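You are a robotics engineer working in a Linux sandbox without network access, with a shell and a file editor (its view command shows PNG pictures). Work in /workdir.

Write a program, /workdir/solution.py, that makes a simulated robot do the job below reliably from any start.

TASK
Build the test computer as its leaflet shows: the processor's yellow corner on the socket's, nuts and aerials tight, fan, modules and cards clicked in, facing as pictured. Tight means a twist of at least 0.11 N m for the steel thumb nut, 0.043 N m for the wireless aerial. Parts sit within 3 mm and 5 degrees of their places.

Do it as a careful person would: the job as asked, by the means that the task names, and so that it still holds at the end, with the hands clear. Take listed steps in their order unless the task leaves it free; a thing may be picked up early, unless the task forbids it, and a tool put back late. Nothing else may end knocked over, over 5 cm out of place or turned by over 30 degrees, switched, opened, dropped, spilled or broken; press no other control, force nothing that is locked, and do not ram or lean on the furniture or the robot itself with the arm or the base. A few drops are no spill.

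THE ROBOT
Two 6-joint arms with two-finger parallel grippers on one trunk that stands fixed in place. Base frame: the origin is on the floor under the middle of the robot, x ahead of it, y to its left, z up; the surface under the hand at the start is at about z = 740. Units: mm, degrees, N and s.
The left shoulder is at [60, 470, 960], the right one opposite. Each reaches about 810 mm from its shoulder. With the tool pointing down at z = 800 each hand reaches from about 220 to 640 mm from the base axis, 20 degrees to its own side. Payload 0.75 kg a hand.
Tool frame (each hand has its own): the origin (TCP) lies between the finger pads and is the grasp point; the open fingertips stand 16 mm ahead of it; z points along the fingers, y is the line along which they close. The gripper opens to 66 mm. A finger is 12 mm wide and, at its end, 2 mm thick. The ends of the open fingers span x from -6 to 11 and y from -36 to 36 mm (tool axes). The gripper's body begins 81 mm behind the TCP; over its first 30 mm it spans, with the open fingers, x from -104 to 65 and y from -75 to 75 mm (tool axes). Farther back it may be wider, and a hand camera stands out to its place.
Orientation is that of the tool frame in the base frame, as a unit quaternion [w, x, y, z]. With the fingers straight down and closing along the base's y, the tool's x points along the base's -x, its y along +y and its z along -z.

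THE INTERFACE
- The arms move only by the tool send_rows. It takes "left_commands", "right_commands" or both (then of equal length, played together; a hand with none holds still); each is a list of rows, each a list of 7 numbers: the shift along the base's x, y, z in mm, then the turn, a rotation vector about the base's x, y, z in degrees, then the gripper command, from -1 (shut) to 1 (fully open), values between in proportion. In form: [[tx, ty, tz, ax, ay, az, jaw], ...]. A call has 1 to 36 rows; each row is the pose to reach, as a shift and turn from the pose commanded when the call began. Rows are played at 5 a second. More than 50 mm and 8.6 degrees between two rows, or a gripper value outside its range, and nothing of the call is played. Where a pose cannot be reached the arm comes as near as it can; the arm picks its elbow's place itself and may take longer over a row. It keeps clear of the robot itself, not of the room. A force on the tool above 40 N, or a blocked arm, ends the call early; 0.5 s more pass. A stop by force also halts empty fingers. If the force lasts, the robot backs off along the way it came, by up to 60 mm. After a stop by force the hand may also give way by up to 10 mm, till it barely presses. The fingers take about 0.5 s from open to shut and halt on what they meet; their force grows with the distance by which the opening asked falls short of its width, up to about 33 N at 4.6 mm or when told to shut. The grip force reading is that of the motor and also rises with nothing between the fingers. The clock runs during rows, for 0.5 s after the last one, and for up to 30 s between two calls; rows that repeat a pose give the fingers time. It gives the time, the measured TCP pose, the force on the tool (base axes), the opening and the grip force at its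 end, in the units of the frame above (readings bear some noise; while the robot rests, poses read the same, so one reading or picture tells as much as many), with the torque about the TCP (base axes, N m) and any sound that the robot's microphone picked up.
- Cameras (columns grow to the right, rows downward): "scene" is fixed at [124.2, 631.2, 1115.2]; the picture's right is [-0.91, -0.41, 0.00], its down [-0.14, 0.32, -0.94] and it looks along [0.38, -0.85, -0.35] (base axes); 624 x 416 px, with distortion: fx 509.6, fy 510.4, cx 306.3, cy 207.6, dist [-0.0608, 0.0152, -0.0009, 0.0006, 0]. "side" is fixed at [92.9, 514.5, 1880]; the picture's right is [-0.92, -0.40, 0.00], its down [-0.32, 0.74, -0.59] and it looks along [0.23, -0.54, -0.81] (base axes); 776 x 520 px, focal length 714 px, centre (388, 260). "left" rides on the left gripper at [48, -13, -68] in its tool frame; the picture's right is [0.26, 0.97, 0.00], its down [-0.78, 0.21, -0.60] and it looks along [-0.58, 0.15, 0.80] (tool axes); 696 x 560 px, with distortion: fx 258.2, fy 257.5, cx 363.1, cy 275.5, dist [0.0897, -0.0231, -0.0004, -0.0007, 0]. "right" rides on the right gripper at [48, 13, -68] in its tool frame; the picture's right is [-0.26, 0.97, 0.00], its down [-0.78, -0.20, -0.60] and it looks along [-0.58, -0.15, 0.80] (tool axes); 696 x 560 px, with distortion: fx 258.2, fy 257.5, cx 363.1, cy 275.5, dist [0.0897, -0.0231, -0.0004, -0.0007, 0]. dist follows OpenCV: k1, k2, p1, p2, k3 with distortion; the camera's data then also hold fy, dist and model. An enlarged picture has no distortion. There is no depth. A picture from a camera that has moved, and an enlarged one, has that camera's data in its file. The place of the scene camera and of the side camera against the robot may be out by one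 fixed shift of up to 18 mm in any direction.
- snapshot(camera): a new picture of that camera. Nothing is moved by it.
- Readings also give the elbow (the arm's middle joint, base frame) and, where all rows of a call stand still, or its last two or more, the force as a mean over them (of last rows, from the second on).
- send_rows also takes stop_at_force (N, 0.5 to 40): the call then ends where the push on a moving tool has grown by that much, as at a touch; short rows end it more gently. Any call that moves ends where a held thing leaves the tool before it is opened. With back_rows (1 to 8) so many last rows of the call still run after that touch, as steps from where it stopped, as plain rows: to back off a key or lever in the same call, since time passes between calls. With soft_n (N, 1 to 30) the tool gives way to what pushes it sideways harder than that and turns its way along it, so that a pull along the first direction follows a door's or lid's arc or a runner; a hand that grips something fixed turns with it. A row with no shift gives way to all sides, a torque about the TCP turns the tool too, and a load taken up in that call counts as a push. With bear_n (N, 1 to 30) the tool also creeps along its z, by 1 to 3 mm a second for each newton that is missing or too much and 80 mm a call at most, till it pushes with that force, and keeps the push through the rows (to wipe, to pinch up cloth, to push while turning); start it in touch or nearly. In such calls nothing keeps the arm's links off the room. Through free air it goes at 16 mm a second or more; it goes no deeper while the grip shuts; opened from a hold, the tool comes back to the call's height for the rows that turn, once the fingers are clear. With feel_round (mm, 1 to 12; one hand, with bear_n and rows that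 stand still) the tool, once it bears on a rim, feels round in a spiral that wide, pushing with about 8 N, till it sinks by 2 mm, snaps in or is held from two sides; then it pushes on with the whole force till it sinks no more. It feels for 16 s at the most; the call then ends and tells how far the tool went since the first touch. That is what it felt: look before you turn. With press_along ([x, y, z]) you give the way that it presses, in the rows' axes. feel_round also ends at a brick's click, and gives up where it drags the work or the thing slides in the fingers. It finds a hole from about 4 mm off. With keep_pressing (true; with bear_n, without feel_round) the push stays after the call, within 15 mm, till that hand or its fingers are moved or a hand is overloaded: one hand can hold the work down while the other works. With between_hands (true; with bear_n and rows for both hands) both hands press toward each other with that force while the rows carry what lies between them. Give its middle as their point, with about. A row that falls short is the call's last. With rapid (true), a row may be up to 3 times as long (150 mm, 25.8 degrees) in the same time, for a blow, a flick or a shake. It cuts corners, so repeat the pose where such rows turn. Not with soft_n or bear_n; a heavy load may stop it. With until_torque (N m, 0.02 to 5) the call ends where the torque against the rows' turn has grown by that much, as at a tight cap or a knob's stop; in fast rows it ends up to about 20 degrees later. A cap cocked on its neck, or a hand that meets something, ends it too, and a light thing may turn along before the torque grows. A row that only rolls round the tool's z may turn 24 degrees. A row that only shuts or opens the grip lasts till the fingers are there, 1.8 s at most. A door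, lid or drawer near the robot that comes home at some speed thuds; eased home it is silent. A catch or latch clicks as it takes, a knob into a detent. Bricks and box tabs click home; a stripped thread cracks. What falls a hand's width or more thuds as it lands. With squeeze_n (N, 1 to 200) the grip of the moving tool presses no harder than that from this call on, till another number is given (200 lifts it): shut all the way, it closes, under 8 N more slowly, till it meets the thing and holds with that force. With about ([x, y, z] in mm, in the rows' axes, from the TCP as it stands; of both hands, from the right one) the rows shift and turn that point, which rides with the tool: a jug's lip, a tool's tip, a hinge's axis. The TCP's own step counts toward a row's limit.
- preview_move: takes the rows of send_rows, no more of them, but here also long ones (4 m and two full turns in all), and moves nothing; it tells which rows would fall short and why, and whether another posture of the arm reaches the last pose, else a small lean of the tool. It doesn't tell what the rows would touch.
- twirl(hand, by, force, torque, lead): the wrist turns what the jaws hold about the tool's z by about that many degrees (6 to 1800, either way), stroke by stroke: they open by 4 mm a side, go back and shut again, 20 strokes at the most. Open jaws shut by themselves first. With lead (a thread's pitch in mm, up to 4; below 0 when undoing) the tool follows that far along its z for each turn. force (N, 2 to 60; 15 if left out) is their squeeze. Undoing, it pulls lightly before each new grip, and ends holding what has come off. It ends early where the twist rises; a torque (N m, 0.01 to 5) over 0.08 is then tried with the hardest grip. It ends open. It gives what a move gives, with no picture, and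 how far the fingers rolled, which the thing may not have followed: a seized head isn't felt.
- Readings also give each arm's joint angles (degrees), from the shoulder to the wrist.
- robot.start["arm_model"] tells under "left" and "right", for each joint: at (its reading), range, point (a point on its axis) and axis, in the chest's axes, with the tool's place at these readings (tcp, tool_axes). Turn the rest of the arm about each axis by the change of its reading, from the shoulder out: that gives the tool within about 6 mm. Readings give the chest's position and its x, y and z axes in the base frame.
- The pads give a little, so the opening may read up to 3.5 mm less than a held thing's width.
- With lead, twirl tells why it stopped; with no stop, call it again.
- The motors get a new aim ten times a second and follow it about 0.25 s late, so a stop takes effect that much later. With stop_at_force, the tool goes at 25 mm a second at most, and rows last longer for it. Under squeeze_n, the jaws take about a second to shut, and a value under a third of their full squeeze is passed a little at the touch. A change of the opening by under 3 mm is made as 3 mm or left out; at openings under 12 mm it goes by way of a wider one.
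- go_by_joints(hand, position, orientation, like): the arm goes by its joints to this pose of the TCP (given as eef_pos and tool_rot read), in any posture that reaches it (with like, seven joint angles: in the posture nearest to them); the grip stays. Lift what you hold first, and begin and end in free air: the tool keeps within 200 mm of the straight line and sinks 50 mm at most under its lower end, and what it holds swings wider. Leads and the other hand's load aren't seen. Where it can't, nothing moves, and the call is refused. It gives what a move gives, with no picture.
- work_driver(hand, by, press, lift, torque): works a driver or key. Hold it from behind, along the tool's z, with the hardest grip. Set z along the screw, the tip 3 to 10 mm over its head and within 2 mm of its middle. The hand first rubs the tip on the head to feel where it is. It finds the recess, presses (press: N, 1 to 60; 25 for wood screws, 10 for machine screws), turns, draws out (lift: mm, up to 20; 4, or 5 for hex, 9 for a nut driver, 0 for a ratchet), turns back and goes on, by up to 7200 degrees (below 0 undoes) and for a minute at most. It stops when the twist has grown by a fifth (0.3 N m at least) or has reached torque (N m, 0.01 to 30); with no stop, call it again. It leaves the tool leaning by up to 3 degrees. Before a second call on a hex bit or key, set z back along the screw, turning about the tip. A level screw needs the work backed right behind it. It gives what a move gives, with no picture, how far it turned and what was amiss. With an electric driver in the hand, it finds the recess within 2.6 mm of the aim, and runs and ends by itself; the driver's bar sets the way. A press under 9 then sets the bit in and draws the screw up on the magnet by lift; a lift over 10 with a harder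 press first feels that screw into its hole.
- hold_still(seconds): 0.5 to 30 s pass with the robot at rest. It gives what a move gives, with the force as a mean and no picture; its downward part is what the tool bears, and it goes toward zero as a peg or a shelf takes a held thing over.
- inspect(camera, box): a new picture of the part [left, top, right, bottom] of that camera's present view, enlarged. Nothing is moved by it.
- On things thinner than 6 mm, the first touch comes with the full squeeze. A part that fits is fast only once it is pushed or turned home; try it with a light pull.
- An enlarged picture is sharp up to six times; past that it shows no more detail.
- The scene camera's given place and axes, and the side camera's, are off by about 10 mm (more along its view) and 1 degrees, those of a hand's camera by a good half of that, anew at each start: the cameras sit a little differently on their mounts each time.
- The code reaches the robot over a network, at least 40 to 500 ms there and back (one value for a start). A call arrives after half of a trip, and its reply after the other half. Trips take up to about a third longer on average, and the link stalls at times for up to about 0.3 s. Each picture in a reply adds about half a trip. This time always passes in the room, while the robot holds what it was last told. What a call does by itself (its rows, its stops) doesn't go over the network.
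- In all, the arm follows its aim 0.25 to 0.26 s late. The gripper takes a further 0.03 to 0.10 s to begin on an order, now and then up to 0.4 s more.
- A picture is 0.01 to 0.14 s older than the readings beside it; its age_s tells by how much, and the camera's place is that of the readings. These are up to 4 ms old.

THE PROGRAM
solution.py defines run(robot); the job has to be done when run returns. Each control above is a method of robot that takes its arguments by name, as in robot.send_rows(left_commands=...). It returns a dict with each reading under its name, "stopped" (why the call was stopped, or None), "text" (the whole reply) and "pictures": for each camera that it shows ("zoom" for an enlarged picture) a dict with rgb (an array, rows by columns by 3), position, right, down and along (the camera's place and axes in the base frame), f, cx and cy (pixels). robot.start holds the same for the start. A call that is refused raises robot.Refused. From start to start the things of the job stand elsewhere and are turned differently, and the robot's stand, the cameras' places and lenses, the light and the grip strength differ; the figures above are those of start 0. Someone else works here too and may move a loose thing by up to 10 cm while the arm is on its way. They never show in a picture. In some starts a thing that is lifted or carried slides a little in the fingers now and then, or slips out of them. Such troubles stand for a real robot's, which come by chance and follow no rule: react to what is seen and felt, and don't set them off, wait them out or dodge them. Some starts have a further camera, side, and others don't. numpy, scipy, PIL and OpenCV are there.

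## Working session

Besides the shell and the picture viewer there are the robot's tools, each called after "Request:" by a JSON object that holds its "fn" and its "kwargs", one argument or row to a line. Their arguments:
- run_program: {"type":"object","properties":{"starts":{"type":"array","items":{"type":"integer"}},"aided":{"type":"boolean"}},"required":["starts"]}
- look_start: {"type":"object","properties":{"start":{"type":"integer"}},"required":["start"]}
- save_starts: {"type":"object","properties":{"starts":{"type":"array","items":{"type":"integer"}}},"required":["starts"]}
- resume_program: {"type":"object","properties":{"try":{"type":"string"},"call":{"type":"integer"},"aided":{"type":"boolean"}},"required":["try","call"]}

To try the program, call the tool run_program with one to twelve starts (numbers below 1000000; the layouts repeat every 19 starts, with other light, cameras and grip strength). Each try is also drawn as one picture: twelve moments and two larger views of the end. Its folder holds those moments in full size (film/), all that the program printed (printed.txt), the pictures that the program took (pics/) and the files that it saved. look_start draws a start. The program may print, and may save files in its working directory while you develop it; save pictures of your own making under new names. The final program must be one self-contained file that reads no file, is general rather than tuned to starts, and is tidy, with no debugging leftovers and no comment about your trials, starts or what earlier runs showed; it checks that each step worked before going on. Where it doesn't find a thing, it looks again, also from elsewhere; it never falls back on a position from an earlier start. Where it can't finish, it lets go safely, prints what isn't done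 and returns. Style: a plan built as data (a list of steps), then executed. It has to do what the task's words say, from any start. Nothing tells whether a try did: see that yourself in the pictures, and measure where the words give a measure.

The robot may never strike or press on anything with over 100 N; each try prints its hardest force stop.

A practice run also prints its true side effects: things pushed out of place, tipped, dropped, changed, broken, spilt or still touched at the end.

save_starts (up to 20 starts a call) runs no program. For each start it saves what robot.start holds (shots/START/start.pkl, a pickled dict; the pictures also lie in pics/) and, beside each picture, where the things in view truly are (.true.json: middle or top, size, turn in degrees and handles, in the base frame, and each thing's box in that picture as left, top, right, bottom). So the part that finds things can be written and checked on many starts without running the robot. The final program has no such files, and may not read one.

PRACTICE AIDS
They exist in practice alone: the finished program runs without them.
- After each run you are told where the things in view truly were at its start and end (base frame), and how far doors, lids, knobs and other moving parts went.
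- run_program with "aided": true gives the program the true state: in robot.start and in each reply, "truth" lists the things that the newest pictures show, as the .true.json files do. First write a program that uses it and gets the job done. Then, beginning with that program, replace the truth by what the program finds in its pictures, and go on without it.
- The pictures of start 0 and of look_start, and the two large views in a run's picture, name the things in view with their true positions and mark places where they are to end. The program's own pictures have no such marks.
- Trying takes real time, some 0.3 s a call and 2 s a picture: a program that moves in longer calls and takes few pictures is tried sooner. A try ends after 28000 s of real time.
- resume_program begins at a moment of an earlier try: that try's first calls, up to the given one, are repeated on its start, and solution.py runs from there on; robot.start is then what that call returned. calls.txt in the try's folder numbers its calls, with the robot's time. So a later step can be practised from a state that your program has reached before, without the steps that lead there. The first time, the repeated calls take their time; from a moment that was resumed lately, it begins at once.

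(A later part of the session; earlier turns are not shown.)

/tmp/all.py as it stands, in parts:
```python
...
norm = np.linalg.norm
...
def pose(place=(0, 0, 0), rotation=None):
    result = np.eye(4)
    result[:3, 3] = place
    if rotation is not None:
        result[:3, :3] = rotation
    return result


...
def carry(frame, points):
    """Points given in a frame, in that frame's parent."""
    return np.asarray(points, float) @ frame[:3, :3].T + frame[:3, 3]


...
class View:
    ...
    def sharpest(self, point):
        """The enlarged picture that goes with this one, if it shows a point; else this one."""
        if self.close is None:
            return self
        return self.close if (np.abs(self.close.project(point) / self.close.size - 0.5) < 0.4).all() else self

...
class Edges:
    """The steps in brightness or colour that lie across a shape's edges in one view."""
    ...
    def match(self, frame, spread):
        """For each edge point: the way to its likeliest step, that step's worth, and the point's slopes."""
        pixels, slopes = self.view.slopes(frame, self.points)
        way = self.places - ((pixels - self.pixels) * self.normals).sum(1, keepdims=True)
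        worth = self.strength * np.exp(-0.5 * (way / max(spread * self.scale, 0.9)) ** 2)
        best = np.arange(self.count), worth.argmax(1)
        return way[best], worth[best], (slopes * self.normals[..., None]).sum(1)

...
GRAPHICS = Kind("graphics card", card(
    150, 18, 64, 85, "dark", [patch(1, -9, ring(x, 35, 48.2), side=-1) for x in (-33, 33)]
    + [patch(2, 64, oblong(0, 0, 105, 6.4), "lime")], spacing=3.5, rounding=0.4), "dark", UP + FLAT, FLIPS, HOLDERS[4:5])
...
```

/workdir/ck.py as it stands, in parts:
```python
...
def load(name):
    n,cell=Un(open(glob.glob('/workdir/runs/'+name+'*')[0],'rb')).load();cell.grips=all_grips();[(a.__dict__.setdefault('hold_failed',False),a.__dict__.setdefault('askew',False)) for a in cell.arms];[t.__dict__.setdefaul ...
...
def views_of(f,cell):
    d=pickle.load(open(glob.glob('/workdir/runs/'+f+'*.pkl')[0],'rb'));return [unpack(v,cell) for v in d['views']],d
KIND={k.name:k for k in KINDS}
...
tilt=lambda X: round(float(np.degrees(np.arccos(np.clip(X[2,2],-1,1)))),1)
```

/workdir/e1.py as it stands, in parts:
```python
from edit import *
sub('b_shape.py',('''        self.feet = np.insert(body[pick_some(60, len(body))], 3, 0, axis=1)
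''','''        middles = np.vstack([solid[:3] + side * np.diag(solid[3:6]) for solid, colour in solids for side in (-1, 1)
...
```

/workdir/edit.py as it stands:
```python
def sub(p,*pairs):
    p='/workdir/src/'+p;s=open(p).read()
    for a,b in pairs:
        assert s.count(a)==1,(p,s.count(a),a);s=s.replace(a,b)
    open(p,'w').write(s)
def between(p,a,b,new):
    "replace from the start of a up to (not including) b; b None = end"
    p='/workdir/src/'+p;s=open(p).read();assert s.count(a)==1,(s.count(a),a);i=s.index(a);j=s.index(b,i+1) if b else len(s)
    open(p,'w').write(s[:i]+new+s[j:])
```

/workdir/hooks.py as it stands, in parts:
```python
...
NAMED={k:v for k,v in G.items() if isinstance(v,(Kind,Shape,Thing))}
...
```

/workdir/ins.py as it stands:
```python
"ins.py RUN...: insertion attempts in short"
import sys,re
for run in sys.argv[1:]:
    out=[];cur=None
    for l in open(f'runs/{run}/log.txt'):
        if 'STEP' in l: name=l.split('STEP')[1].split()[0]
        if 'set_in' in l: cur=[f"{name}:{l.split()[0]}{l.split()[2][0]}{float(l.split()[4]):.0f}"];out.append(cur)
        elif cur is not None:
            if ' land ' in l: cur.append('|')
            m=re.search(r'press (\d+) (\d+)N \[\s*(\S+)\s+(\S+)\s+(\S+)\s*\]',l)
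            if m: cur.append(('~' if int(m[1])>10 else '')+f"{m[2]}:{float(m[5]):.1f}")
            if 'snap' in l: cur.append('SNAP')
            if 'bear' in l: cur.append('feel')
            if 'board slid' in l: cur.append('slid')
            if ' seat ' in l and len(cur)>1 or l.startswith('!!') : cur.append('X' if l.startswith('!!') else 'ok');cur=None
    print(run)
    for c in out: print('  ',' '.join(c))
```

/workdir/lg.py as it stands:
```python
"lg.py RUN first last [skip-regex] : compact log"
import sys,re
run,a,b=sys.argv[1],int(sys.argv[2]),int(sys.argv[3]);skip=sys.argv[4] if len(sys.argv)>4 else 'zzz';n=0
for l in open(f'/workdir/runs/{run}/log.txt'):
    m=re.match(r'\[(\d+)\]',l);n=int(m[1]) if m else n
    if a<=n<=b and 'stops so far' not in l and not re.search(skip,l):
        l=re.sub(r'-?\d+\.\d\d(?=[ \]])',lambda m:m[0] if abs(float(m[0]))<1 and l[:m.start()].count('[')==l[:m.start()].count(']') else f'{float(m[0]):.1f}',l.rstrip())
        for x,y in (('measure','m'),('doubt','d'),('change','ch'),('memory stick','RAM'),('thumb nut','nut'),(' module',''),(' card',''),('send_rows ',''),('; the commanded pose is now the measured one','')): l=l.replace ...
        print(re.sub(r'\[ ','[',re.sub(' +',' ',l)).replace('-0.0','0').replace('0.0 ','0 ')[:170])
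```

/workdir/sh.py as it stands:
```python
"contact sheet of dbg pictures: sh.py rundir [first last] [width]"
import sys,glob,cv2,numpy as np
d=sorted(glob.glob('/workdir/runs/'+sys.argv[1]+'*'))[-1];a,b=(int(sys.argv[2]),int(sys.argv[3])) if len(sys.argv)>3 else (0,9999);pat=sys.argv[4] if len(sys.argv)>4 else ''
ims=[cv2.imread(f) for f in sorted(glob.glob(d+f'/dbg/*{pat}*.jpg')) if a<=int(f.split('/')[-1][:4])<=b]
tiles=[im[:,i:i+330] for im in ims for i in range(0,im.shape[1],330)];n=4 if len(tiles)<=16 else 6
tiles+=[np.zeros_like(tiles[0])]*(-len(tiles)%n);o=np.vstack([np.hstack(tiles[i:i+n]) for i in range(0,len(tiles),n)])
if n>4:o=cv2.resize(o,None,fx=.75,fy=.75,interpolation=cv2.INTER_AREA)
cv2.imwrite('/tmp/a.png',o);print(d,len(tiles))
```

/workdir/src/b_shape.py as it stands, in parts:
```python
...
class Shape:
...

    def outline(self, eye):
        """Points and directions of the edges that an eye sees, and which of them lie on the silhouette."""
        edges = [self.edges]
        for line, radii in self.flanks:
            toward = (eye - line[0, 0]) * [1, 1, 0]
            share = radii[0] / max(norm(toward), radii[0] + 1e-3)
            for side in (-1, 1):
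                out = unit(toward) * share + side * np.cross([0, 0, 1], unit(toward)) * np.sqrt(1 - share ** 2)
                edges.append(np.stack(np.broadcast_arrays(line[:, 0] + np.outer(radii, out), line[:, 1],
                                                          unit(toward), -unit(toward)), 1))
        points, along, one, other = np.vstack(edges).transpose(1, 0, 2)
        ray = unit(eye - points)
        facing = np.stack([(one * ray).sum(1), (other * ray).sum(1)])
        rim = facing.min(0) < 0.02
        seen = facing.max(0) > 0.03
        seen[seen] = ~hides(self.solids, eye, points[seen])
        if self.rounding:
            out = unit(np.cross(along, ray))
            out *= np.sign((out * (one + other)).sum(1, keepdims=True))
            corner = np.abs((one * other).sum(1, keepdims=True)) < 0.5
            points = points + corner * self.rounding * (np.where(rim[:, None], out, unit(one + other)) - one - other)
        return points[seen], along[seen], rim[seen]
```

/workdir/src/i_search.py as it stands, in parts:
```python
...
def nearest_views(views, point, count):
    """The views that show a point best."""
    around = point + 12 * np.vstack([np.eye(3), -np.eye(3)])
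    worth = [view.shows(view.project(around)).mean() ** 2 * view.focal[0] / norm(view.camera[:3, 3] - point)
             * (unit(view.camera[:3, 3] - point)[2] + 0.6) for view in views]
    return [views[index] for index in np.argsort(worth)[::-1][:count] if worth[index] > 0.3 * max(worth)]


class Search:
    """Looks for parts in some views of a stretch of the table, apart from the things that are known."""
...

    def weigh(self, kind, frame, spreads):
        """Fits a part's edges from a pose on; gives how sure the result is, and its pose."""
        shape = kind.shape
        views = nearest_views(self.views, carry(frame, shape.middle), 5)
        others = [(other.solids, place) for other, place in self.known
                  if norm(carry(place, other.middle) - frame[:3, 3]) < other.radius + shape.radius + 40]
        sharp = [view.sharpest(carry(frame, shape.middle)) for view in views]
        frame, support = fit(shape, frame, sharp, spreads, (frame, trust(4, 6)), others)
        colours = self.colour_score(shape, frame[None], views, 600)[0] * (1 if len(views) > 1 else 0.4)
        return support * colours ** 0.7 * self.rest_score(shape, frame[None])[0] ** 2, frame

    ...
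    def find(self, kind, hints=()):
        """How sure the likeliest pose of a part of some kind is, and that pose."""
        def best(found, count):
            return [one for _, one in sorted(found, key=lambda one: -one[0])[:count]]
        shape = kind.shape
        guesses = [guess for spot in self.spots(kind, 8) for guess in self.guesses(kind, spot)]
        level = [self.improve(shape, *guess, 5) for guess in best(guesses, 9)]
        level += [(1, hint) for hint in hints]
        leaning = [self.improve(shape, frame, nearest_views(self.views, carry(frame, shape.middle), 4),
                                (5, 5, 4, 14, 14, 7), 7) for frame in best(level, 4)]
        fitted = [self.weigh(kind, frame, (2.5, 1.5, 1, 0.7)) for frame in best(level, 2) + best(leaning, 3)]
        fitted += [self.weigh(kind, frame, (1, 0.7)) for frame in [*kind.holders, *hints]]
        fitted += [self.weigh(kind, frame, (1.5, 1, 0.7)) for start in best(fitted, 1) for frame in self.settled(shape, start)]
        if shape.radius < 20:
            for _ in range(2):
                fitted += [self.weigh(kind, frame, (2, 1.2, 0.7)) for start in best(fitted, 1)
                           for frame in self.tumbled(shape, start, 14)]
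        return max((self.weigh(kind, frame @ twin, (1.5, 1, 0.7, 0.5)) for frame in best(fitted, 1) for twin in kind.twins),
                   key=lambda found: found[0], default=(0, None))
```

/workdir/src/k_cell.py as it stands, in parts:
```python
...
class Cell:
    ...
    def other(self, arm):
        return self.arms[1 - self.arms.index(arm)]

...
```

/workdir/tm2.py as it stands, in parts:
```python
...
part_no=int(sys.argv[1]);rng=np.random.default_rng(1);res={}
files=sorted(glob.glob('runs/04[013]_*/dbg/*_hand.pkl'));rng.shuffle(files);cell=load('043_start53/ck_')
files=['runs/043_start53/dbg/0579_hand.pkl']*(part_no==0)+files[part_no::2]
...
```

Request:
{"fn": "run_program", "kwargs": {
  "starts": [22,43,25,28]
}}

```text
start 22: the program ran to its end; ended at 2457 s after 1200 calls; force stops 0; side effects: none; picture: runs/044_start22/film.png
truly, at the start (base frame, mm): processor middle [370.0, 180.0, 765.0], turned -90.0 degrees; copper heat sink middle [378.0, 296.0, 767.0], turned -100.0 degrees; steel thumb nut middle [509.0, 355.0, 748.0], turned -167.0 degrees; steel thumb nut middle [641.0, 239.0, 748.0], turned 75.0 degrees; cooler fan middle [450.0, 180.0, 759.0], turned -90.0 degrees; red memory stick middle [545.0, -205.0, 773.0], turned -90.0 degrees; red memory stick middle [545.0, -250.0, 773.0], turned -90.0 degrees; yellow power module middle [613.0, -376.0, 756.0], turned -90.0 degrees; orange drive module middle [500.0, -315.0, 778.0], turned -90.0 degrees; graphics card middle [425.0, -272.0, 787.0], turned -90.0 degrees; blue sound card middle [365.0, -272.0, 780.0], turned -90.0 degrees; wireless aerial middle [590.0, 300.0, 803.0], turned -90.0 degrees; wireless aerial middle [535.0, 245.0, 803.0], turned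 -90.0 degrees; test bench mainboard middle [490.0, -20.0, 774.0], turned -90.0 degrees; computer parts board middle [475.0, -20.0, 751.0], turned -90.0 degrees
truly, at the end (base frame, mm): processor middle [525.0, 16.0, 776.0], turned -90.0 degrees; copper heat sink middle [525.0, 16.0, 794.0], turned -90.0 degrees; steel thumb nut middle [465.0, 17.0, 798.0], turned -160.0 degrees; steel thumb nut middle [585.0, 16.0, 798.0], turned -7.0 degrees; cooler fan middle [525.0, 16.0, 811.0], turned -180.0 degrees; red memory stick middle [525.0, 84.0, 790.0], turned 90.0 degrees; red memory stick middle [525.0, -52.0, 790.0], turned -90.0 degrees; yellow power module middle [556.0, -104.0, 792.0], turned -90.0 degrees; orange drive module middle [484.0, -103.0, 795.0], turned 90.0 degrees; graphics card middle [431.0, 29.0, 804.0], turned 90.0 degrees; blue sound card middle [389.0, 54.0, 797.0], turned -90.0 degrees; wireless aerial middle [404.0, -147.0, 835.0], turned -68.0 degrees; wireless aerial middle [574.0, -148.0, 835.0], turned -74.0 degrees
!! [243] near thumb nut tight: the left arm was stopped in row 7 (left hand): the held thing left the tool; the commanded pose is now the measured one
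!! [243] near thumb nut tight: the thumb nut has slipped from the left hand
!! [422] far thumb nut tight: no hand can get at the thumb nut
!! [533] far thumb nut tight: the left arm was stopped in row 5 (left hand): the held thing left the tool; the commanded pose is now the measured one
!! [533] far thumb nut tight: the thumb nut has slipped from the left hand
stock 262 0:53 1:57 2:163 3:494 4:55 5:83 6:55 7:53 8:104 9:61 10:49 11:77 12:92 calls 1200 sim 2457

start 43: the program ran to its end; ended at 2499 s after 1202 calls; force stops 0; side effects: none; picture: runs/044_start43/film.png
truly, at the start (base frame, mm): processor middle [320.0, 130.0, 765.0], turned -90.0 degrees; copper heat sink middle [377.0, 319.0, 755.0], turned -86.0 degrees; steel thumb nut middle [324.0, 187.0, 759.0], turned 100.0 degrees; steel thumb nut middle [292.0, -12.0, 759.0], turned -26.0 degrees; cooler fan middle [574.0, 154.0, 759.0], turned 98.0 degrees; red memory stick middle [495.0, -255.0, 773.0], turned -90.0 degrees; red memory stick middle [495.0, -281.0, 762.0], turned 90.0 degrees; yellow power module middle [552.0, -400.0, 760.0], turned -90.0 degrees; orange drive module middle [450.0, -365.0, 778.0], turned -90.0 degrees; graphics card middle [620.0, -310.0, 765.0], turned -11.0 degrees; blue sound card middle [315.0, -322.0, 780.0], turned -90.0 degrees; wireless aerial middle [540.0, 250.0, 803.0], turned -90.0 degrees; wireless aerial middle [485.0, 195.0, 803.0], turned -90.0 degrees; test bench mainboard middle [440.0, -70.0, 774.0], turned -90.0 degrees; computer parts board middle [425.0, -70.0, 751.0], turned -90.0 degrees; test computer leaflet middle [746.0, -70.0, 873.0], turned -87.0 degrees
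truly, at the end (base frame, mm): processor middle [474.0, -31.0, 776.0], turned -91.0 degrees; copper heat sink middle [474.0, -31.0, 794.0], turned 90.0 degrees; steel thumb nut middle [534.0, -32.0, 798.0], turned -37.0 degrees; steel thumb nut middle [414.0, -30.0, 798.0], turned 52.0 degrees; cooler fan middle [474.0, -31.0, 811.0], turned 0.0 degrees; red memory stick middle [474.0, 37.0, 790.0], turned -91.0 degrees; red memory stick middle [472.0, -99.0, 790.0], turned 89.0 degrees; yellow power module middle [504.0, -152.0, 792.0], turned 89.0 degrees; orange drive module middle [432.0, -151.0, 795.0], turned -91.0 degrees; graphics card middle [380.0, -16.0, 804.0], turned -91.0 degrees; blue sound card middle [338.0, 8.0, 797.0], turned -91.0 degrees; wireless aerial middle [351.0, -193.0, 835.0], turned -103.0 degrees; wireless aerial middle [521.0, -196.0, 835.0], turned -160.0 degrees
!! [795] yellow module clicked in: the yellow module does not go in
stock 175 0:52 1:57 2:157 3:105 4:53 5:57 6:205 7:49 8:435 9:79 10:55 11:121 12:124 calls 1202 sim 2498

start 25: the program ran to its end; ended at 2073 s after 1141 calls; force stops 1, the hardest at 45 N; side effects: none; picture: runs/044_start25/film.png
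truly, at the start (base frame, mm): processor middle [370.0, 280.0, 765.0], turned -90.0 degrees; copper heat sink middle [453.0, 460.0, 763.0], turned -179.0 degrees; steel thumb nut middle [655.0, 160.0, 748.0], turned -45.0 degrees; steel thumb nut middle [380.0, 454.0, 748.0], turned 30.0 degrees; cooler fan middle [509.0, 274.0, 759.0], turned 41.0 degrees; red memory stick middle [545.0, -105.0, 773.0], turned -90.0 degrees; red memory stick middle [545.0, -150.0, 773.0], turned -90.0 degrees; yellow power module middle [566.0, -297.0, 747.0], turned 65.0 degrees; orange drive module middle [500.0, -215.0, 778.0], turned -90.0 degrees; graphics card middle [365.0, -258.0, 761.0], turned 134.0 degrees; blue sound card middle [365.0, -172.0, 780.0], turned -90.0 degrees; wireless aerial middle [590.0, 400.0, 803.0], turned -90.0 degrees; wireless aerial middle [535.0, 345.0, 803.0], turned -90.0 degrees; test bench mainboard middle [490.0, 80.0, 774.0], turned -90.0 degrees; computer parts board middle [475.0, 80.0, 751.0], turned -90.0 degrees
truly, at the end (base frame, mm): processor middle [525.0, 117.0, 776.0], turned -90.0 degrees; copper heat sink middle [524.0, 117.0, 794.0], turned 90.0 degrees; steel thumb nut middle [465.0, 118.0, 798.0], turned -93.0 degrees; steel thumb nut middle [585.0, 118.0, 798.0], turned -28.0 degrees; cooler fan middle [524.0, 117.0, 811.0], turned -90.0 degrees; red memory stick middle [524.0, 186.0, 790.0], turned 90.0 degrees; red memory stick middle [524.0, 50.0, 791.0], turned 90.0 degrees; yellow power module middle [556.0, -2.0, 792.0], turned -90.0 degrees; orange drive module middle [484.0, -2.0, 795.0], turned -90.0 degrees; graphics card middle [431.0, 130.0, 805.0], turned -90.0 degrees; blue sound card middle [389.0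, 157.0, 797.0], turned -90.0 degrees; wireless aerial middle [404.0, -46.0, 835.0], turned -19.0 degrees; wireless aerial middle [574.0, -46.0, 835.0], turned 101.0 degrees
!! [321] fan clicked onto the heat sink: the fan is not where it was
!! [607] right memory stick clicked in: the left arm was stopped in row 2 (left hand): the force on the tool passed its limit at 45 N (the readings are from after the stop); the commanded pose is now the measu
!! [781] yellow module clicked in: the yellow module has shifted in the right hand
stock 191 0:41 1:53 2:108 3:78 4:68 5:90 6:329 7:55 8:157 9:88 10:73 11:84 12:90 calls 1141 sim 2073

start 28: the program ran to its end; ended at 1996 s after 898 calls; force stops 0; side effects: none; picture: runs/044_start28/film.png
truly, at the start (base frame, mm): processor middle [320.0, 280.0, 765.0], turned -90.0 degrees; copper heat sink middle [419.0, 459.0, 763.0], turned -14.0 degrees; steel thumb nut middle [258.0, 341.0, 747.0], turned -152.0 degrees; steel thumb nut middle [606.0, 294.0, 748.0], turned 167.0 degrees; cooler fan middle [558.0, 489.0, 747.0], turned -113.0 degrees; red memory stick middle [495.0, -105.0, 773.0], turned -90.0 degrees; red memory stick middle [495.0, -150.0, 773.0], turned -90.0 degrees; yellow power module middle [596.0, -202.0, 747.0], turned -1.0 degrees; orange drive module middle [450.0, -215.0, 778.0], turned -90.0 degrees; graphics card middle [563.0, -297.0, 755.0], turned -165.0 degrees; blue sound card middle [315.0, -172.0, 780.0], turned -90.0 degrees; wireless aerial middle [540.0, 400.0, 803.0], turned -90.0 degrees; wireless aerial middle [485.0, 345.0, 803.0], turned -90.0 degrees; computer parts board middle [425.0, 80.0, 751.0], turned -90.0 degrees; test bench mainboard middle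 [440.0, 80.0, 774.0], turned -90.0 degrees
truly, at the end (base frame, mm): processor middle [475.0, 118.0, 776.0], turned -90.0 degrees; copper heat sink middle [475.0, 118.0, 794.0], turned 90.0 degrees; steel thumb nut middle [535.0, 117.0, 798.0], turned -83.0 degrees; steel thumb nut middle [415.0, 117.0, 798.0], turned -92.0 degrees; cooler fan middle [475.0, 118.0, 811.0], turned -90.0 degrees; red memory stick middle [475.0, 185.0, 790.0], turned 90.0 degrees; red memory stick middle [475.0, 49.0, 790.0], turned -90.0 degrees; yellow power module middle [506.0, -3.0, 792.0], turned 90.0 degrees; orange drive module middle [434.0, -3.0, 795.0], turned 90.0 degrees; graphics card middle [381.0, 131.0, 804.0], turned -90.0 degrees; blue sound card middle [339.0, 155.0, 797.0], turned -90.0 degrees; wireless aerial middle [354.0, -46.0, 835.0], turned 41.0 degrees; wireless aerial middle [524.0, -47.0, 835.0], turned 42.0 degrees
stock 172 0:53 1:52 2:158 3:172 4:50 5:108 6:59 7:53 8:97 9:79 10:54 11:77 12:93 calls 898 sim 1996
```

```bash
cd /workdir; grep -n "graphics" runs/044_start22/log.txt | cut -c1-200; ./py ins.py 044_start22 044_start43 044_start25 044_start28 | cut -c1-420; ./py sh.py 044_start22 940 1020 'find'
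```

```text
1:[64]   coarse graphics card 0.31
289:[981] STEP 9 graphics card clicked in sim 1996s
290:[986]   find graphics card 0.30 [ -65.28 -251.81   46.99] tilt 0.3 moved 1.0 0 twins [0.3  0.17 0.2  0.25]
291:[990]   find graphics card 0.34 [ -65.21 -251.77   47.06] tilt 0.2 moved 0.1 180 twins [0.33 0.25 0.24 0.34]
292:[990]   plan graphics card right set in 0.0s 1.3
295:[1000]   take graphics card right tilt 19 open 38 sup 0.49 refit [ 0.1   0.28 -0.1   0.68 -0.02 -0.13] gap 17.5/18.0 miss [-0.29 -0.53 -0.62  0.17 -0.05 -0.01]
296:[1002]   measure graphics card sup 0.49 gap 17.5 change [ 2.38 -0.24 -1.05 -0.23 -0.83 -0.14] doubt [0.7]
297:[1002]   plan graphics card right set in 0.0s 0.3
299:[1008]   measure graphics card sup 0.47 gap 17.5 change [ 0.59  0.62  1.91 -0.3   0.42  0.16] doubt [0.18 0.15]
307:[1027]   seat graphics card 0.51 [ 0.21 -1.43 -0.55  1.23 -0.19  0.33]
044_start22
   0:[152]l30 | 0:-0.1 ok
   1:[194]l31 | 0:12.5 0:10.7 0:8.5 0:6.0 0:2.9 0:-0.2 ok
   2:[294]r22 | 0:6.4 2:0.9 0:-0.8 ok
   3:[600]l49 | 0:1.8 0:-0.5 ok
   4:[693]l30 | 0:2.2 4:1.1 SNAP 8:0.3 5:0.1 ok
   5:[764]l50 | 0:6.1 2:5.4 4:4.2 8:3.3 12:-0.1 SNAP 16:-3.4 10:-2.5 ok
   6:[814]r22 | 0:6.0 2:4.8 4:4.0 8:3.0 SNAP 12:-0.8 7:-0.6 ok
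   7:[856]r0 | 0:5.7 2:4.5 4:4.4 8:4.3 12:4.1 SNAP 16:-0.8 10:-0.5 ok
   8:[957]r19 | 0:5.7 2:5.2 4:4.7 8:3.2 12:2.5 16:2.1 SNAP 20:-0.4 12:-0.1 ok
   9:[1002]r19 | 0:4.0 4:3.6 8:2.7 SNAP 12:-1.2 7:-1.3 ok
   10:[1047]r10 | 4:2.2 SNAP 8:0.4 5:0.4 ok
   11:[1086]r20 | 0:0.6 ok
   12:[1149]l40 | 0:1.6 0:1.1 2:0.2 ok
044_start43
   0:[85]r21 | 0:0.6 ok
   1:[127]l30 | 0:10.0 0:8.6 0:7.2 0:6.0 0:4.8 0:3.6 0:2.0 0:1.5 2:-1.1 ok
   2:[203]r23 | 0:5.1 0:1.3 0:-0.4 ok
   3:[282]l50 | 0:5.4 0:3.5 0:-0.3 ok
   4:[363]l20 | 0:2.9 2:2.0 4:1.9 8:1.6 SNAP 12:0.2 7:0.9 ok
   5:[410]r28 | 0:5.4 2:4.8 4:1.3 8:0.3 SNAP 12:-1.9 7:-1.0 ok
   6:[539]r10 | 0:5.0 4:4.8 8:3.5 12:3.0 16:2.5 20:1.4 24:1.0 14:1.0 | 0:5.6 0:5.3 2:4.9 4:4.8 8:3.4 SNAP 12:0.4 7:0.1 ok
   7:[598]r0 | 0:5.5 2:4.6 4:4.4 8:3.1 SNAP 12:-0.1 7:-0.1 ok
   8:[643]r64 | 0:5.4 2:4.8 4:4.2 8:4.0 12:-1.4 7:0.3 | 0:6.4 2:5.2 0:5.7 2:5.2 ~2:5.4 ~2:5.4 ~2:5.1 4:5.2 8:5.2 12:0.7 7:-1.4 | 0:5.8 2:5.2 4:4.8 8:3.4 12:2.3 16:-5.1 10:-3.3 | 0:5.6 2:5.1 ~2:5.0 ~2:5.6 ~2:5.4 feel | 0:5.0 2:4.9 4:4.9 8:4.8 12:3.7 16:-9.3 10:-9.2 X
   8:[845]r20 | 0:5.7 2:5.5 4:5.3 8:4.9 12:4.7 16:4.6 20:4.5 24:4.0 14:5.0 | 0:6.3 2:5.5 0:5.5 2:5.4 ~2:5.7 ~2:5.3 ~2:4.8 4:4.8 8:4.8 12:4.8 16:4.8 10:5.9 | 0:5.9 2:4.9 4:4.8 8:3.6 12:2.6 16:2.3 20:2.1 SNAP 24:-0.3 14:-0.3 ok
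   9:[959]l21 | 4:3.9 8:1.9 12:1.4 SNAP 16:-1.2 10:-0.9 ok
   10:[999]r10 | 0:5.4 2:3.6 4:3.4 SNAP 8:0.6 5:0.5 ok
   11:[1062]r60 | 0:2.8 0:-0.1 ok
   12:[1127]l40 | 0:6.2 2:6.2 ~2:6.3 ~2:6.0 ~2:6.0 slid | 0:1.9 0:0.4 ok
044_start25
   0:[100]l1 | 0:0.2 ok
   1:[138]l10 | 0:11.4 0:9.0 0:6.9 0:5.8 0:4.6 0:3.7 0:0.9 0:0.7 2:-0.6 ok
   2:[197]l60 | 0:6.8 0:6.7 2:6.5 ~2:1.2 0:-0.6 ok
   3:[267]l61 | 0:4.4 0:1.3 0:0.6 ok
   4:[349]l0 | 0:2.0 4:1.4 8:1.3 12:1.3 SNAP 16:0.2 10:0.5 ok
   5:[412]l52 | 0:5.7 2:4.9 4:4.1 8:1.7 12:0.6 SNAP 16:-1.7 10:-1.4 ok
   6:[494]l45 | 0:5.9 2:4.9 4:3.0 8:1.8 12:0.4 16:-2.2 20:-7.2 12:-0.9 | 0:6.9 2:5.7 0:5.6 2:5.3 ~2:5.1 ~2:4.1 4:4.1 8:3.5 12:2.6 7:3.9 | 0:5.4 2:4.5 4:1.9 8:0.7 12:-0.4 16:-3.0 20:-7.5 12:-3.5 | 0:6.1 2:4.6 feel feel | 0:6.3 2:4.8 4:4.4 8:1.2 12:0.3 16:-1.4 20:-2.2 24:-3.1 X
   6:[654]l31 | 0:5.8 2:4.6 4:4.1 8:1.6 12:0.7 SNAP 16:-0.9 10:-0.4 ok
   7:[701]r15 | 0:5.9 0:5.7 2:5.3 4:4.3 8:3.0 SNAP 12:-0.3 7:-0.1 ok
   8:[749]r62 | 0:6.2 2:4.7 4:4.4 8:4.1 12:2.6 16:-1.2 10:-1.6 X
   8:[836]r40 | 0:6.1 2:4.3 4:4.4 8:3.0 12:3.2 16:2.8 SNAP 20:-0.3 12:-1.0 ok
   9:[902]l9 | 0:6.5 2:5.1 0:5.1 2:5.0 4:4.5 SNAP 8:2.6 5:2.5 ok
   10:[973]l12 | 0:5.9 2:5.6 4:5.4 8:5.1 12:4.8 SNAP 16:0.6 10:0.6 ok
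   11:[1020]l49 | 0:0.8 0:0.8 2:0.8 ~2:0.9 ~2:0.9 ~2:0.9 ok
   12:[1091]l20 | 0:4.8 2:4.1 ~2:0.0 ok
044_start28
   0:[89]l1 | 0:-0.3 ok
   1:[131]l0 | 0:9.8 0:4.8 0:1.1 0:-0.7 ok
   2:[208]l63 | 0:3.6 0:-0.6 ok
   3:[317]l52 | 0:2.8 0:-0.4 ok
   4:[379]l0 | 0:4.6 0:2.5 4:1.4 8:1.2 12:1.1 SNAP 16:-0.0 10:0.5 ok
   5:[452]l51 | 0:5.5 0:5.4 2:4.9 4:4.6 8:2.6 12:0.4 SNAP 16:-1.8 10:-1.2 ok
   6:[507]r40 | 0:6.0 2:4.8 4:2.7 8:0.6 SNAP 12:-1.7 7:-1.1 ok
   7:[548]r10 | 0:5.9 2:4.3 4:4.2 8:2.9 SNAP 12:-0.5 7:-0.3 ok
   8:[621]l30 | 0:5.8 2:4.6 4:4.3 8:2.8 12:2.1 SNAP 16:-0.6 10:-0.5 ok
   9:[689]l20 | 0:5.2 2:4.6 4:3.6 8:2.5 SNAP 12:0.8 7:0.3 ok
   10:[735]r30 | 0:6.2 2:5.3 0:5.3 2:4.8 4:4.0 SNAP 8:0.5 5:0.5 ok
   11:[779]l40 | 0:-0.6 ok
   12:[846]l14 | 0:2.2 0:0.1 ok
/workdir/runs/044_start22 8
```

View /tmp/a.png

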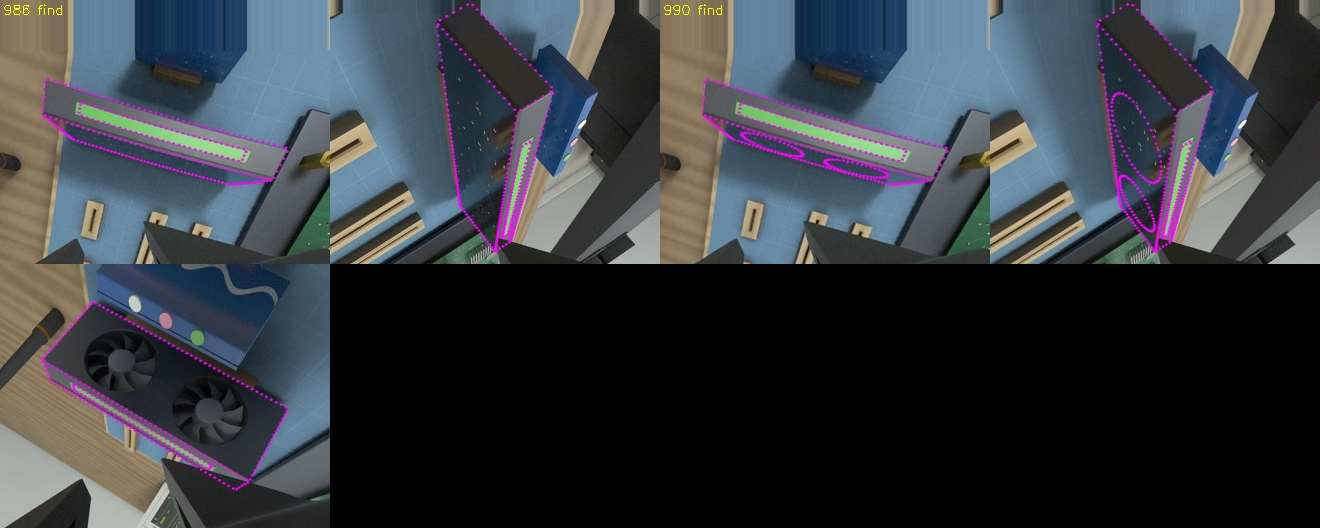

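```bash
cd /workdir && cat > tw.py <<'EOF'
from ck import *
import ck
cell=load('043_start53/ck_')
for f in sorted(glob.glob('runs/0[34]*/dbg/*_find.pkl')):
    try: d=pickle.load(open(f,'rb'))
    except Exception: continue
    if d['kind']!=sys.argv[1]: continue
    vs,d=views_of(f[5:-4],cell);kind=KIND[d['kind']];sh=kind.shape
    marks=copy.copy(sh);marks.edges=sh.edges[(sh.edges[:,2]*sh.edges[:,3]).sum(1)>.9]
    if kind is GRAPHICS: marks.edges=marks.edges[marks.edges[:,2,1]<-.9]
    S=Search(vs,[],[],(0,0),(5,5));out=[]
    for tw in kind.twins:
        q,X=S.weigh(kind,d['found']@tw,(1.5,1,.7,.5));o=[]
        for v in vs:
            v=v.sharpest(carry(X,sh.middle));e=Edges(v,marks,X,1.8)
            if e.count: w=e.match(X,.7)[1];o.append(f'{e.count}:{w.mean():.2f}')
        out.append(f'{q:.2f}('+' '.join(o)+')')
    print(f[5:-9].replace('/dbg',''),tilt(d['found']),*out,flush=True)
EOF
./py tw.py 'graphics card' 2>&1 | cut -c1-200
```

```text
037_start0/1345 78.3 0.54() 0.24(96:0.08 95:0.09) 0.42() 0.29(96:0.08 95:0.09)
037_start3/1026 0.2 0.04(85:0.77) 0.02(96:0.10) 0.02(85:0.76) 0.03(96:0.10)
038_start0/0296 79.0 0.58() 0.27(96:0.10 96:0.09) 0.45() 0.34(96:0.10 96:0.09)
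038_start0/0315 77.9 0.58() 0.26(96:0.08 96:0.08) 0.49() 0.30(96:0.08 96:0.08)
038_start3/0360 0.3 0.04() 0.02(96:0.11) 0.03() 0.04(96:0.11)
040_start13/0916 0.1 0.04(86:0.65) 0.02(89:0.15) 0.02(86:0.64) 0.03(89:0.15)
040_start4/0630 72.4 0.20() 0.07(82:0.05 93:0.15) 0.15() 0.09(82:0.06 93:0.15)
040_start4/0841 89.7 0.53() 0.23(96:0.07 96:0.07) 0.43() 0.31(96:0.07 96:0.07)
041_start42/0582 71.3 0.43() 0.13(96:0.06 96:0.05) 0.33() 0.17(96:0.05 96:0.05)
041_start42/1283 88.3 0.57() 0.25(96:0.05 89:0.06) 0.46() 0.32(96:0.05 89:0.06)
041_start42/1301 88.5 0.40() 0.16(96:0.10 96:0.09) 0.26() 0.24(96:0.10 96:0.09)
041_start53/1564 90.1 0.04() 0.02(96:0.08 89:0.07) 0.03() 0.02(96:0.08 89:0.07)
043_start42/0144 70.0 0.43() 0.13(96:0.06 96:0.05) 0.34() 0.16(96:0.05 96:0.05)
043_start42/0391 89.5 0.57() 0.25(96:0.08 96:0.07) 0.46() 0.34(96:0.08 96:0.07)
043_start53/0745 90.1 0.06() 0.03(78:0.06 96:0.11) 0.05() 0.04(78:0.06 96:0.11)
044_start22/0986 0.3 0.03() 0.02(90:0.16 96:0.13) 0.02() 0.03(90:0.16 96:0.13)
044_start22/0990 0.2 0.03(90:0.16 96:0.13) 0.03(96:0.44) 0.03(90:0.18 96:0.12) 0.03(96:0.50)
044_start25/0868 89.8 0.13() 0.06(96:0.06 96:0.09) 0.11() 0.08(96:0.06 96:0.09)
044_start28/0657 76.8 0.43() 0.21(93:0.06 96:0.04) 0.37() 0.26(93:0.06 96:0.04)
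044_start43/0440 89.9 0.46(96:0.79 96:0.81) 0.43() 0.51(96:0.79 96:0.80) 0.39()
044_start43/0926 90.1 0.53(70:0.75 96:0.74) 0.43() 0.45(70:0.75 96:0.70) 0.50()
```

```bash
cd /workdir && for k in "sound card" "processor"; do grep -h "find $k" runs/04*/log.txt runs/039*/log.txt | sed 's/.*tilt/tilt/' | cut -c1-80; done; ./py - <<'EOF'
import re,glob,json
for i in range(19):
    fs=glob.glob(f'/workdir/shots/{i}/pics/*.true.json')
    seen={}
    for f in fs:
        d=json.load(open(f));d=d if isinstance(d,list) else d.get('things',d)
        for t in d:
            n=t.get('name')
            if n and any(k in n for k in('sound','graphics','processor','aerial')): seen[n+str(t.get('middle'))]=t
    print(i,[(t['name'][:5],t['middle'][2],t.get('turn',t.get('turned'))) for t in seen.values()])
EOF
```

```text
tilt 0.1 moved 1.6 0 twins [0.66 0.48 0.49 0.37]
tilt 0.5 moved 0.7 1 twins [0.65 0.48 0.49 0.36]
tilt 0.2 moved 1.1 0 twins [0.66 0.5  0.5  0.35]
tilt 0.3 moved 1.3 0 twins [0.67 0.52 0.52 0.36]
tilt 0.3 moved 0.6 0 twins [0.69 0.51 0.51 0.37]
tilt 0.5 moved 0.8 0 twins [0.63 0.46 0.45 0.34]
tilt 0.3 moved 0.6 0 twins [0.7  0.52 0.52 0.39]
tilt 0.4 moved 0.6 2 twins [0.66 0.48 0.48 0.33]
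tilt 0.1 moved 0.4 0 twins [0.61 0.44 0.44 0.38]
tilt 0.6 moved 0.5 1 twins [0.6 0.4 0.4 0.3]
tilt 0.4 moved 0.2 0 twins [0.68 0.56 0.56 0.55]
tilt 0.3 moved 1.4 0 twins [0.66 0.53 0.54 0.54]
tilt 0.2 moved 0.3 0 twins [0.68 0.56 0.56 0.55]
tilt 0.3 moved 0.2 1 twins [0.68 0.53 0.54 0.53]
tilt 0.5 moved 0.2 1 twins [0.69 0.53 0.55 0.53]
tilt 0.2 moved 1.3 1 twins [0.68 0.52 0.52 0.53]
tilt 0.8 moved 0.3 1 twins [0.74 0.59 0.59 0.57]
tilt 0.3 moved 0.2 0 twins [0.68 0.53 0.53 0.52]
tilt 0.3 moved 0.5 1 twins [0.69 0.54 0.54 0.53]Traceback (most recent call last):
  File "<stdin>", line 10, in <module>
KeyError: 'middle'
```

```bash
cd /workdir && cat > /tmp/e3.py <<'EOF'
from edit import *
sub('b_shape.py',('''    def outline(self, eye):''','''    def only_marks(self):
        marks = copy.copy(self)
        marks.edges, marks.flanks = self.edges[(self.edges[:, 2] * self.edges[:, 3]).sum(1) > 0.9], []
        return marks

    def outline(self, eye):'''))
sub('i_search.py',('''    def weigh(self, kind, frame, spreads):
        """Fits a part's edges from a pose on; gives how sure the result is, and its pose."""
        shape = kind.shape
        views = nearest_views(self.views, carry(frame, shape.middle), 5)
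        others = [(other.solids, place) for other, place in self.known
                  if norm(carry(place, other.middle) - frame[:3, 3]) < other.radius + shape.radius + 40]
        sharp = [view.sharpest(carry(frame, shape.middle)) for view in views]
''','''    def sights(self, shape, frame):
        """The views that show a shape at a pose best, their enlarged pictures, and the solids that may hide it."""
        views = nearest_views(self.views, carry(frame, shape.middle), 5)
        others = [(other.solids, place) for other, place in self.known
                  if norm(carry(place, other.middle) - frame[:3, 3]) < other.radius + shape.radius + 40]
        return views, [view.sharpest(carry(frame, shape.middle)) for view in views], others

    def mark_odds(self, shape, frame):
        """A factor that is above 1 where a shape's marks show as they should at a pose, and below 1 where they do not."""
        (_, sharp, others), marks = self.sights(shape, frame), shape.only_marks()
        found = [Edges(view, marks, frame, 1.8, others) for view in sharp if len(marks.edges)]
        return np.exp(sum(2 * (edges.match(frame, 0.7)[1] - 0.28).sum() / len(marks.edges) for edges in found if edges.count))

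    def weigh(self, kind, frame, spreads):
        """Fits a part's edges from a pose on; gives how sure the result is, and its pose."""
        shape, (views, sharp, others) = kind.shape, self.sights(kind.shape, frame)
'''),('''                   key=lambda found: found[0], default=(0, None))''','''                   key=lambda found: found[0] * self.mark_odds(shape, found[1]), default=(0, None))'''))
EOF
./py /tmp/e3.py; cat > tw.py <<'EOF'
from ck import *
import ck,re
cell=load('043_start53/ck_');G=ck.G
for f in sorted(glob.glob('runs/04*/dbg/*_find.pkl')):
    d=pickle.load(open(f,'rb'))
    if d['kind'] not in sys.argv[1:]: continue
    vs,d=views_of(f[5:-4],cell);kind=KIND[d['kind']];sh=kind.shape
    known=[(NAMED[a],b) for a,b in d['known'] if a]
    S=Search(vs,known,[],(0,0),(5,5));r=[S.weigh(kind,d['found']@tw,(1.5,1,.7,.5)) for tw in kind.twins]
    q=np.array([a for a,_ in r]);o=np.array([S.mark_odds(sh,X) for _,X in r])
    print(f[5:-9].replace('/dbg',''),d['kind'][:5],int(tilt(d['found'])),f'{q[0]:.2f} plain {q[0]/q[1:].max():.2f} marks {(q*o)[0]/(q*o)[1:].max():.2f}',flush=True)
EOF
(./py tw.py 'graphics card' 'sound card' processor 'memory stick' > /tmp/a.txt & ./py tw.py 'thumb nut' 'heat sink' > /tmp/b.txt; wait); cat /tmp/a.txt /tmp/b.txt | awk '$6<1.15||$8<1.25{print} {n++} END{print n}'
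```

```text
040_start13/0916 graph 0 0.37 plain 1.06 marks 1.83
040_start4/0624 memor 104 0.24 plain 1.17 marks 1.19
041_start42/0582 graph 71 0.43 plain 1.12 marks 1.75
041_start53/1564 graph 90 0.40 plain 1.13 marks 1.34
043_start42/0144 graph 70 0.43 plain 1.12 marks 1.75
043_start53/0745 graph 90 0.63 plain 1.18 marks 1.18
044_start22/0990 graph 0 0.35 plain 0.99 marks 0.56
044_start43/0440 graph 89 0.46 plain 0.89 marks 1.04
044_start43/0926 graph 90 0.53 plain 1.04 marks 1.72
040_start13/0362 thumb 91 0.47 plain 1.48 marks 1.24
044_start22/0074 thumb 96 0.19 plain 1.09 marks 1.10
044_start22/0128 thumb 91 0.39 plain 1.63 marks 1.06
044_start22/0431 thumb 91 0.44 plain 1.72 marks 1.16
044_start43/0258 thumb 91 0.47 plain 1.55 marks 1.10
119
```

```bash
cd /workdir && ./py lg.py 044_start43 630 720 'find' | cut -c1-130 | head -60; ./py sh.py 044_start43 640 800 'hand'
```

```text
[638] land 8 calls [0.6 -0.6 0.4 -0.2 -0.4 -0.1]
[640] shut right gap 52.8 force 33.2
[640] take yellow right tilt 33 open 66 sup 0.74 refit [0.4 -0.1 -0.1 1.1 0.1 0] gap 52.8/54.0 miss [2.0 -0.5 2.8 -0.1 -0.6 -0.1]
[643] m yellow sup 0.74 gap 52.8 ch [-0.2 -0.5 -0.6 0.6 3.3 0.4] d [0.7]
[643] plan yellow right set in 0.3s 13.4 R:set in
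[643] set_in right tilt 63.599999999999994
[650] m yellow sup 0.63 gap 52.8 ch [0.3 1.0 0.7 -0.1 -0.7 0.1] d [0.1 0.1]
[657] land 7 calls [0.6 -0.4 0.9 0.1 0.1 -0.4]
[658] press 3 0N [1. -0.2 5.4]
[659] press 3 2N [1.4 -0.4 4.8]
[660] press 4 4N [1.4 -0.5 4.2]
[661] press 4 8N [1.4 -1. 4. ]
[662] press 4 12N [2.4 -12.7 -1.4]
[663] press 4 7N [1.8 -6.3 0.3]
[668] m yellow sup 0.58 gap 52.8 ch [-2.8 0 -2.7 0.8 -11.4 0.2] d [0.2 0.1]
[673] m yellow sup 0.65 gap 52.8 ch [-0.4 0 0.6 0 0.6 0.1] d [0.2 0.1]
[679] m yellow sup 0.62 gap 52.8 ch [-0.1 0 -0.5 -0.3 1.3 -0.1] d [0.1 0.1]
[690] land 11 calls [-0.2 0.4 1.8 0 0.2 -0.1]
[691] press 3 0N [0.1 0.4 6.4]
[692] press 3 2N [0.7 0.5 5.2]
[693] press 3 0N [1.1 0.6 5.7]
[694] press 3 2N [0.6 0.5 5.2]
[695] press 18 2N [-1.1 0.8 5.4]
[696] press 18 2N [-1.1 0.6 5.4]
[697] press 18 2N [-0.9 0.6 5.1]
[698] press 4 4N [-1. 0.5 5.2]
[699] press 4 8N [-0.8 -1.7 5.2]
[700] press 4 12N [0.5 -13.2 0.7]
[701] press 4 7N [0.9 -11.4 -1.4]
[706] m yellow sup 0.00 gap 52.8 ch [0. -0. -0. 0. 0. 0.] d [0.2 0.1]
[711] m yellow sup 0.00 gap 52.8 ch [0. -0. -0. 0. 0. 0.] d [0.2 0.1]
[716] m yellow sup 0.67 gap 52.8 ch [-2.3 0.1 -0.1 -0.1 -20.1 0.8] d [0.2 0.1]
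/workdir/runs/044_start43 36
```

```bash
cd /workdir && ./py lg.py 044_start25 470 660 'find|take|shut' | cut -c1-110 | grep -v "press 3\|press 18" | head -70; ./py sh.py 044_start25 490 612 'hand'
```

```text
[470] m RAM sup 0.73 gap 6.0 ch [-0.1 -0.1 -0.1 -0.1 0.3 0.2] d [0.7]
[470] plan RAM right hand over 0.5s 7.0 R:hand over L:set in
[478] m RAM sup 0.75 gap 6.0 ch [-0.3 0.1 -0.6 0.4 0 -0.2] d [0.7 0.2]
[488] land 8 calls [0.2 -0.1 -0.7 0. 0.3 0.3]
[493] m RAM sup 0.70 gap 6.0 ch [3.5 0.1 -3.3 -0.5 -3.4 0.3] d [0.2]
[494] m RAM sup 0.70 gap 6.0 ch [1.1 -0.1 -0.4 -0.1 -0.8 0.1] d [0.2]
[494] plan RAM left set in 0.0s 0.9
[494] set_in left tilt 44.599999999999994
[502] m RAM sup 0.64 gap 6.0 ch [-3.4 -0.1 10.7 0.2 0.5 -0.7] d [0.1 0.1]
[505] m RAM sup 0.64 gap 6.0 ch [0.5 -0.1 -0.2 0 -0.4 0] d [0.1 0.1]
[513] land 8 calls [-0.1 0.1 1.2 0.3 -0.1 -0.2]
[516] press 4 4N [-0.2 -0. 3. ]
[517] press 4 8N [-1.2 0.3 1.8]
[518] press 4 12N [-1.3 0.9 0.4]
[519] press 4 16N [-2.2 1. -2.2]
[520] press 4 20N [-5.6 1.6 -7.2]
[521] press 4 12N [1.3 -0.7 -0.9]
[524] m RAM sup 0.63 gap 6.0 ch [6.1 0.1 -3.4 -0.2 4.5 0.4] d [0.1 0.1]
[527] m RAM sup 0.63 gap 6.0 ch [0 -0.2 -0.2 0.1 -0.4 0] d [0.1 0.1]
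[531] m RAM sup 0.63 gap 6.0 ch [0.8 0.2 -0.1 -0.1 -0.1 -0.2] d [0.1 0.1]
[538] land 7 calls [-0.2 -0.4 2.5 0 0.1 0.2]
[545] press 4 4N [-3.1 -0.3 4.1]
[546] press 4 8N [-3.9 0.3 3.5]
[547] press 4 12N [-4.3 1.1 2.6]
[548] press 4 7N [-2.5 -0.5 3.9]
[551] m RAM sup 0.61 gap 6.0 ch [0.1 -0.2 -0.7 0.5 -2.0 0.6] d [0.1 0.1]
[555] m RAM sup 0.64 gap 6.0 ch [0 0.1 0.1 -0.6 -0.1 -0.7] d [0.1 0.1]
[558] land 3 calls [-0.8 -0.2 0.3 0.3 -0.2 -0.1]
[561] press 4 4N [-2.3 0.3 1.9]
[562] press 4 8N [-2.4 0.1 0.7]
[563] press 4 12N [-2.3 0.5 -0.4]
[564] press 4 16N [-3.7 1.2 -3. ]
[565] press 4 20N [-6.3 1.3 -7.5]
[566] press 4 12N [-0.4 -0.4 -3.5]
[569] m RAM sup 0.62 gap 6.0 ch [6.8 0.1 -3.1 0.2 3.3 0.1 ] d [0.1 0.1]
[572] m RAM sup 0.61 gap 6.0 ch [0.1 -0.1 0.3 -0.1 0.1 0.0] d [0.1 0.1]
[576] m RAM sup 0.63 gap 6.0 ch [-0.4 0.3 -0.8 0.2 -0.2 0.3] d [0.1 0.1]
[579] land 3 calls [0.3 -0.4 1.1 -0. -0.1 0.1]
[582] >> the left tool went since the first touch: [1.0, 0.0, -3.8] / stopped in row 2 (left hand): it sank an
[584] bear 26 {} [35. -30.9 31.1]
[587] m RAM sup 0.57 gap 6.0 ch [0.5 -0.2 -0.8 -0.5 4.1 0.1] d [0.1 0.1]
[590] m RAM sup 0.57 gap 6.0 ch [0.5 -0.1 0.1 0 0.2 0.1] d [0.1 0.1]
[594] m RAM sup 0.62 gap 6.0 ch [-0.8 0.2 -0.1 -0.5 -0.2 -0.1] d [0.1 0.1]
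[597] land 3 calls [0.1 0 1.3 -0.1 0 -0.1 ]
[600] press 4 4N [0.6 -0.3 4.4]
[601] press 4 8N [-0.5 0.5 1.2]
[602] press 4 12N [-0.4 0.7 0.3]
[603] press 4 16N [-1.3 1.2 -1.4]
[604] press 4 20N [-1.7 1.3 -2.2]
[605] press 4 24N [-1.9 1.6 -3.1]
[606] >> stopped in row 2 (left hand): the force on the tool passed its limit at 45 N (the readings are from a
[607] stopped the left arm was stopped in row 2 (left hand): the force on the tool passed its limit at 45 N (t
!! right RAM clicked in: the left arm was stopped in row 2 (left hand): the force on the tool passed its limit
[607] plan RAM left hand over 0.6s 13.4 L:hand over R:hand over L:set in
[616] m RAM sup 0.64 gap 6.0 ch [1.6 0.4 -0.8 0 8.2 -0.1] d [0.7 0.3]
[619] m RAM sup 0.63 gap 6.0 ch [0.4 0 -0.2 0 0 -0. ] d [0.7 0.3]
[625] land 4 calls [-0.2 -0.8 -0.6 -0.1 0.2 -0.6]
[630] m RAM sup 0.73 gap 6.0 ch [0.7 -0.2 -1.4 0.4 -0.6 -0.1 ] d [0.3]
[630] plan RAM right hand over 0.4s 6.8 R:hand over L:set in
[637] m RAM sup 0.69 gap 6.0 ch [0.1 0 0.2 -0.5 0.3 -0.1 ] d [0.1 0.2]
[647] land 8 calls [0.2 0.7 -0.2 -0. -0.2 0.0]
[652] m RAM sup 0.66 gap 6.0 ch [-0.7 -0.2 2.9 0.1 1.4 -0.3] d [0.2]
[654] m RAM sup 0.67 gap 6.0 ch [-0.3 0.1 -0.1 0 -0.1 -0.1] d [0.2]
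[654] plan RAM left set in 0.0s 0.4
[654] set_in left tilt 31.19999999999999
[660] m RAM sup 0.67 gap 6.0 ch [1.6 0.2 -2.8 0.1 -1.7 0.4] d [0.1 0.1]
/workdir/runs/044_start25 30
```

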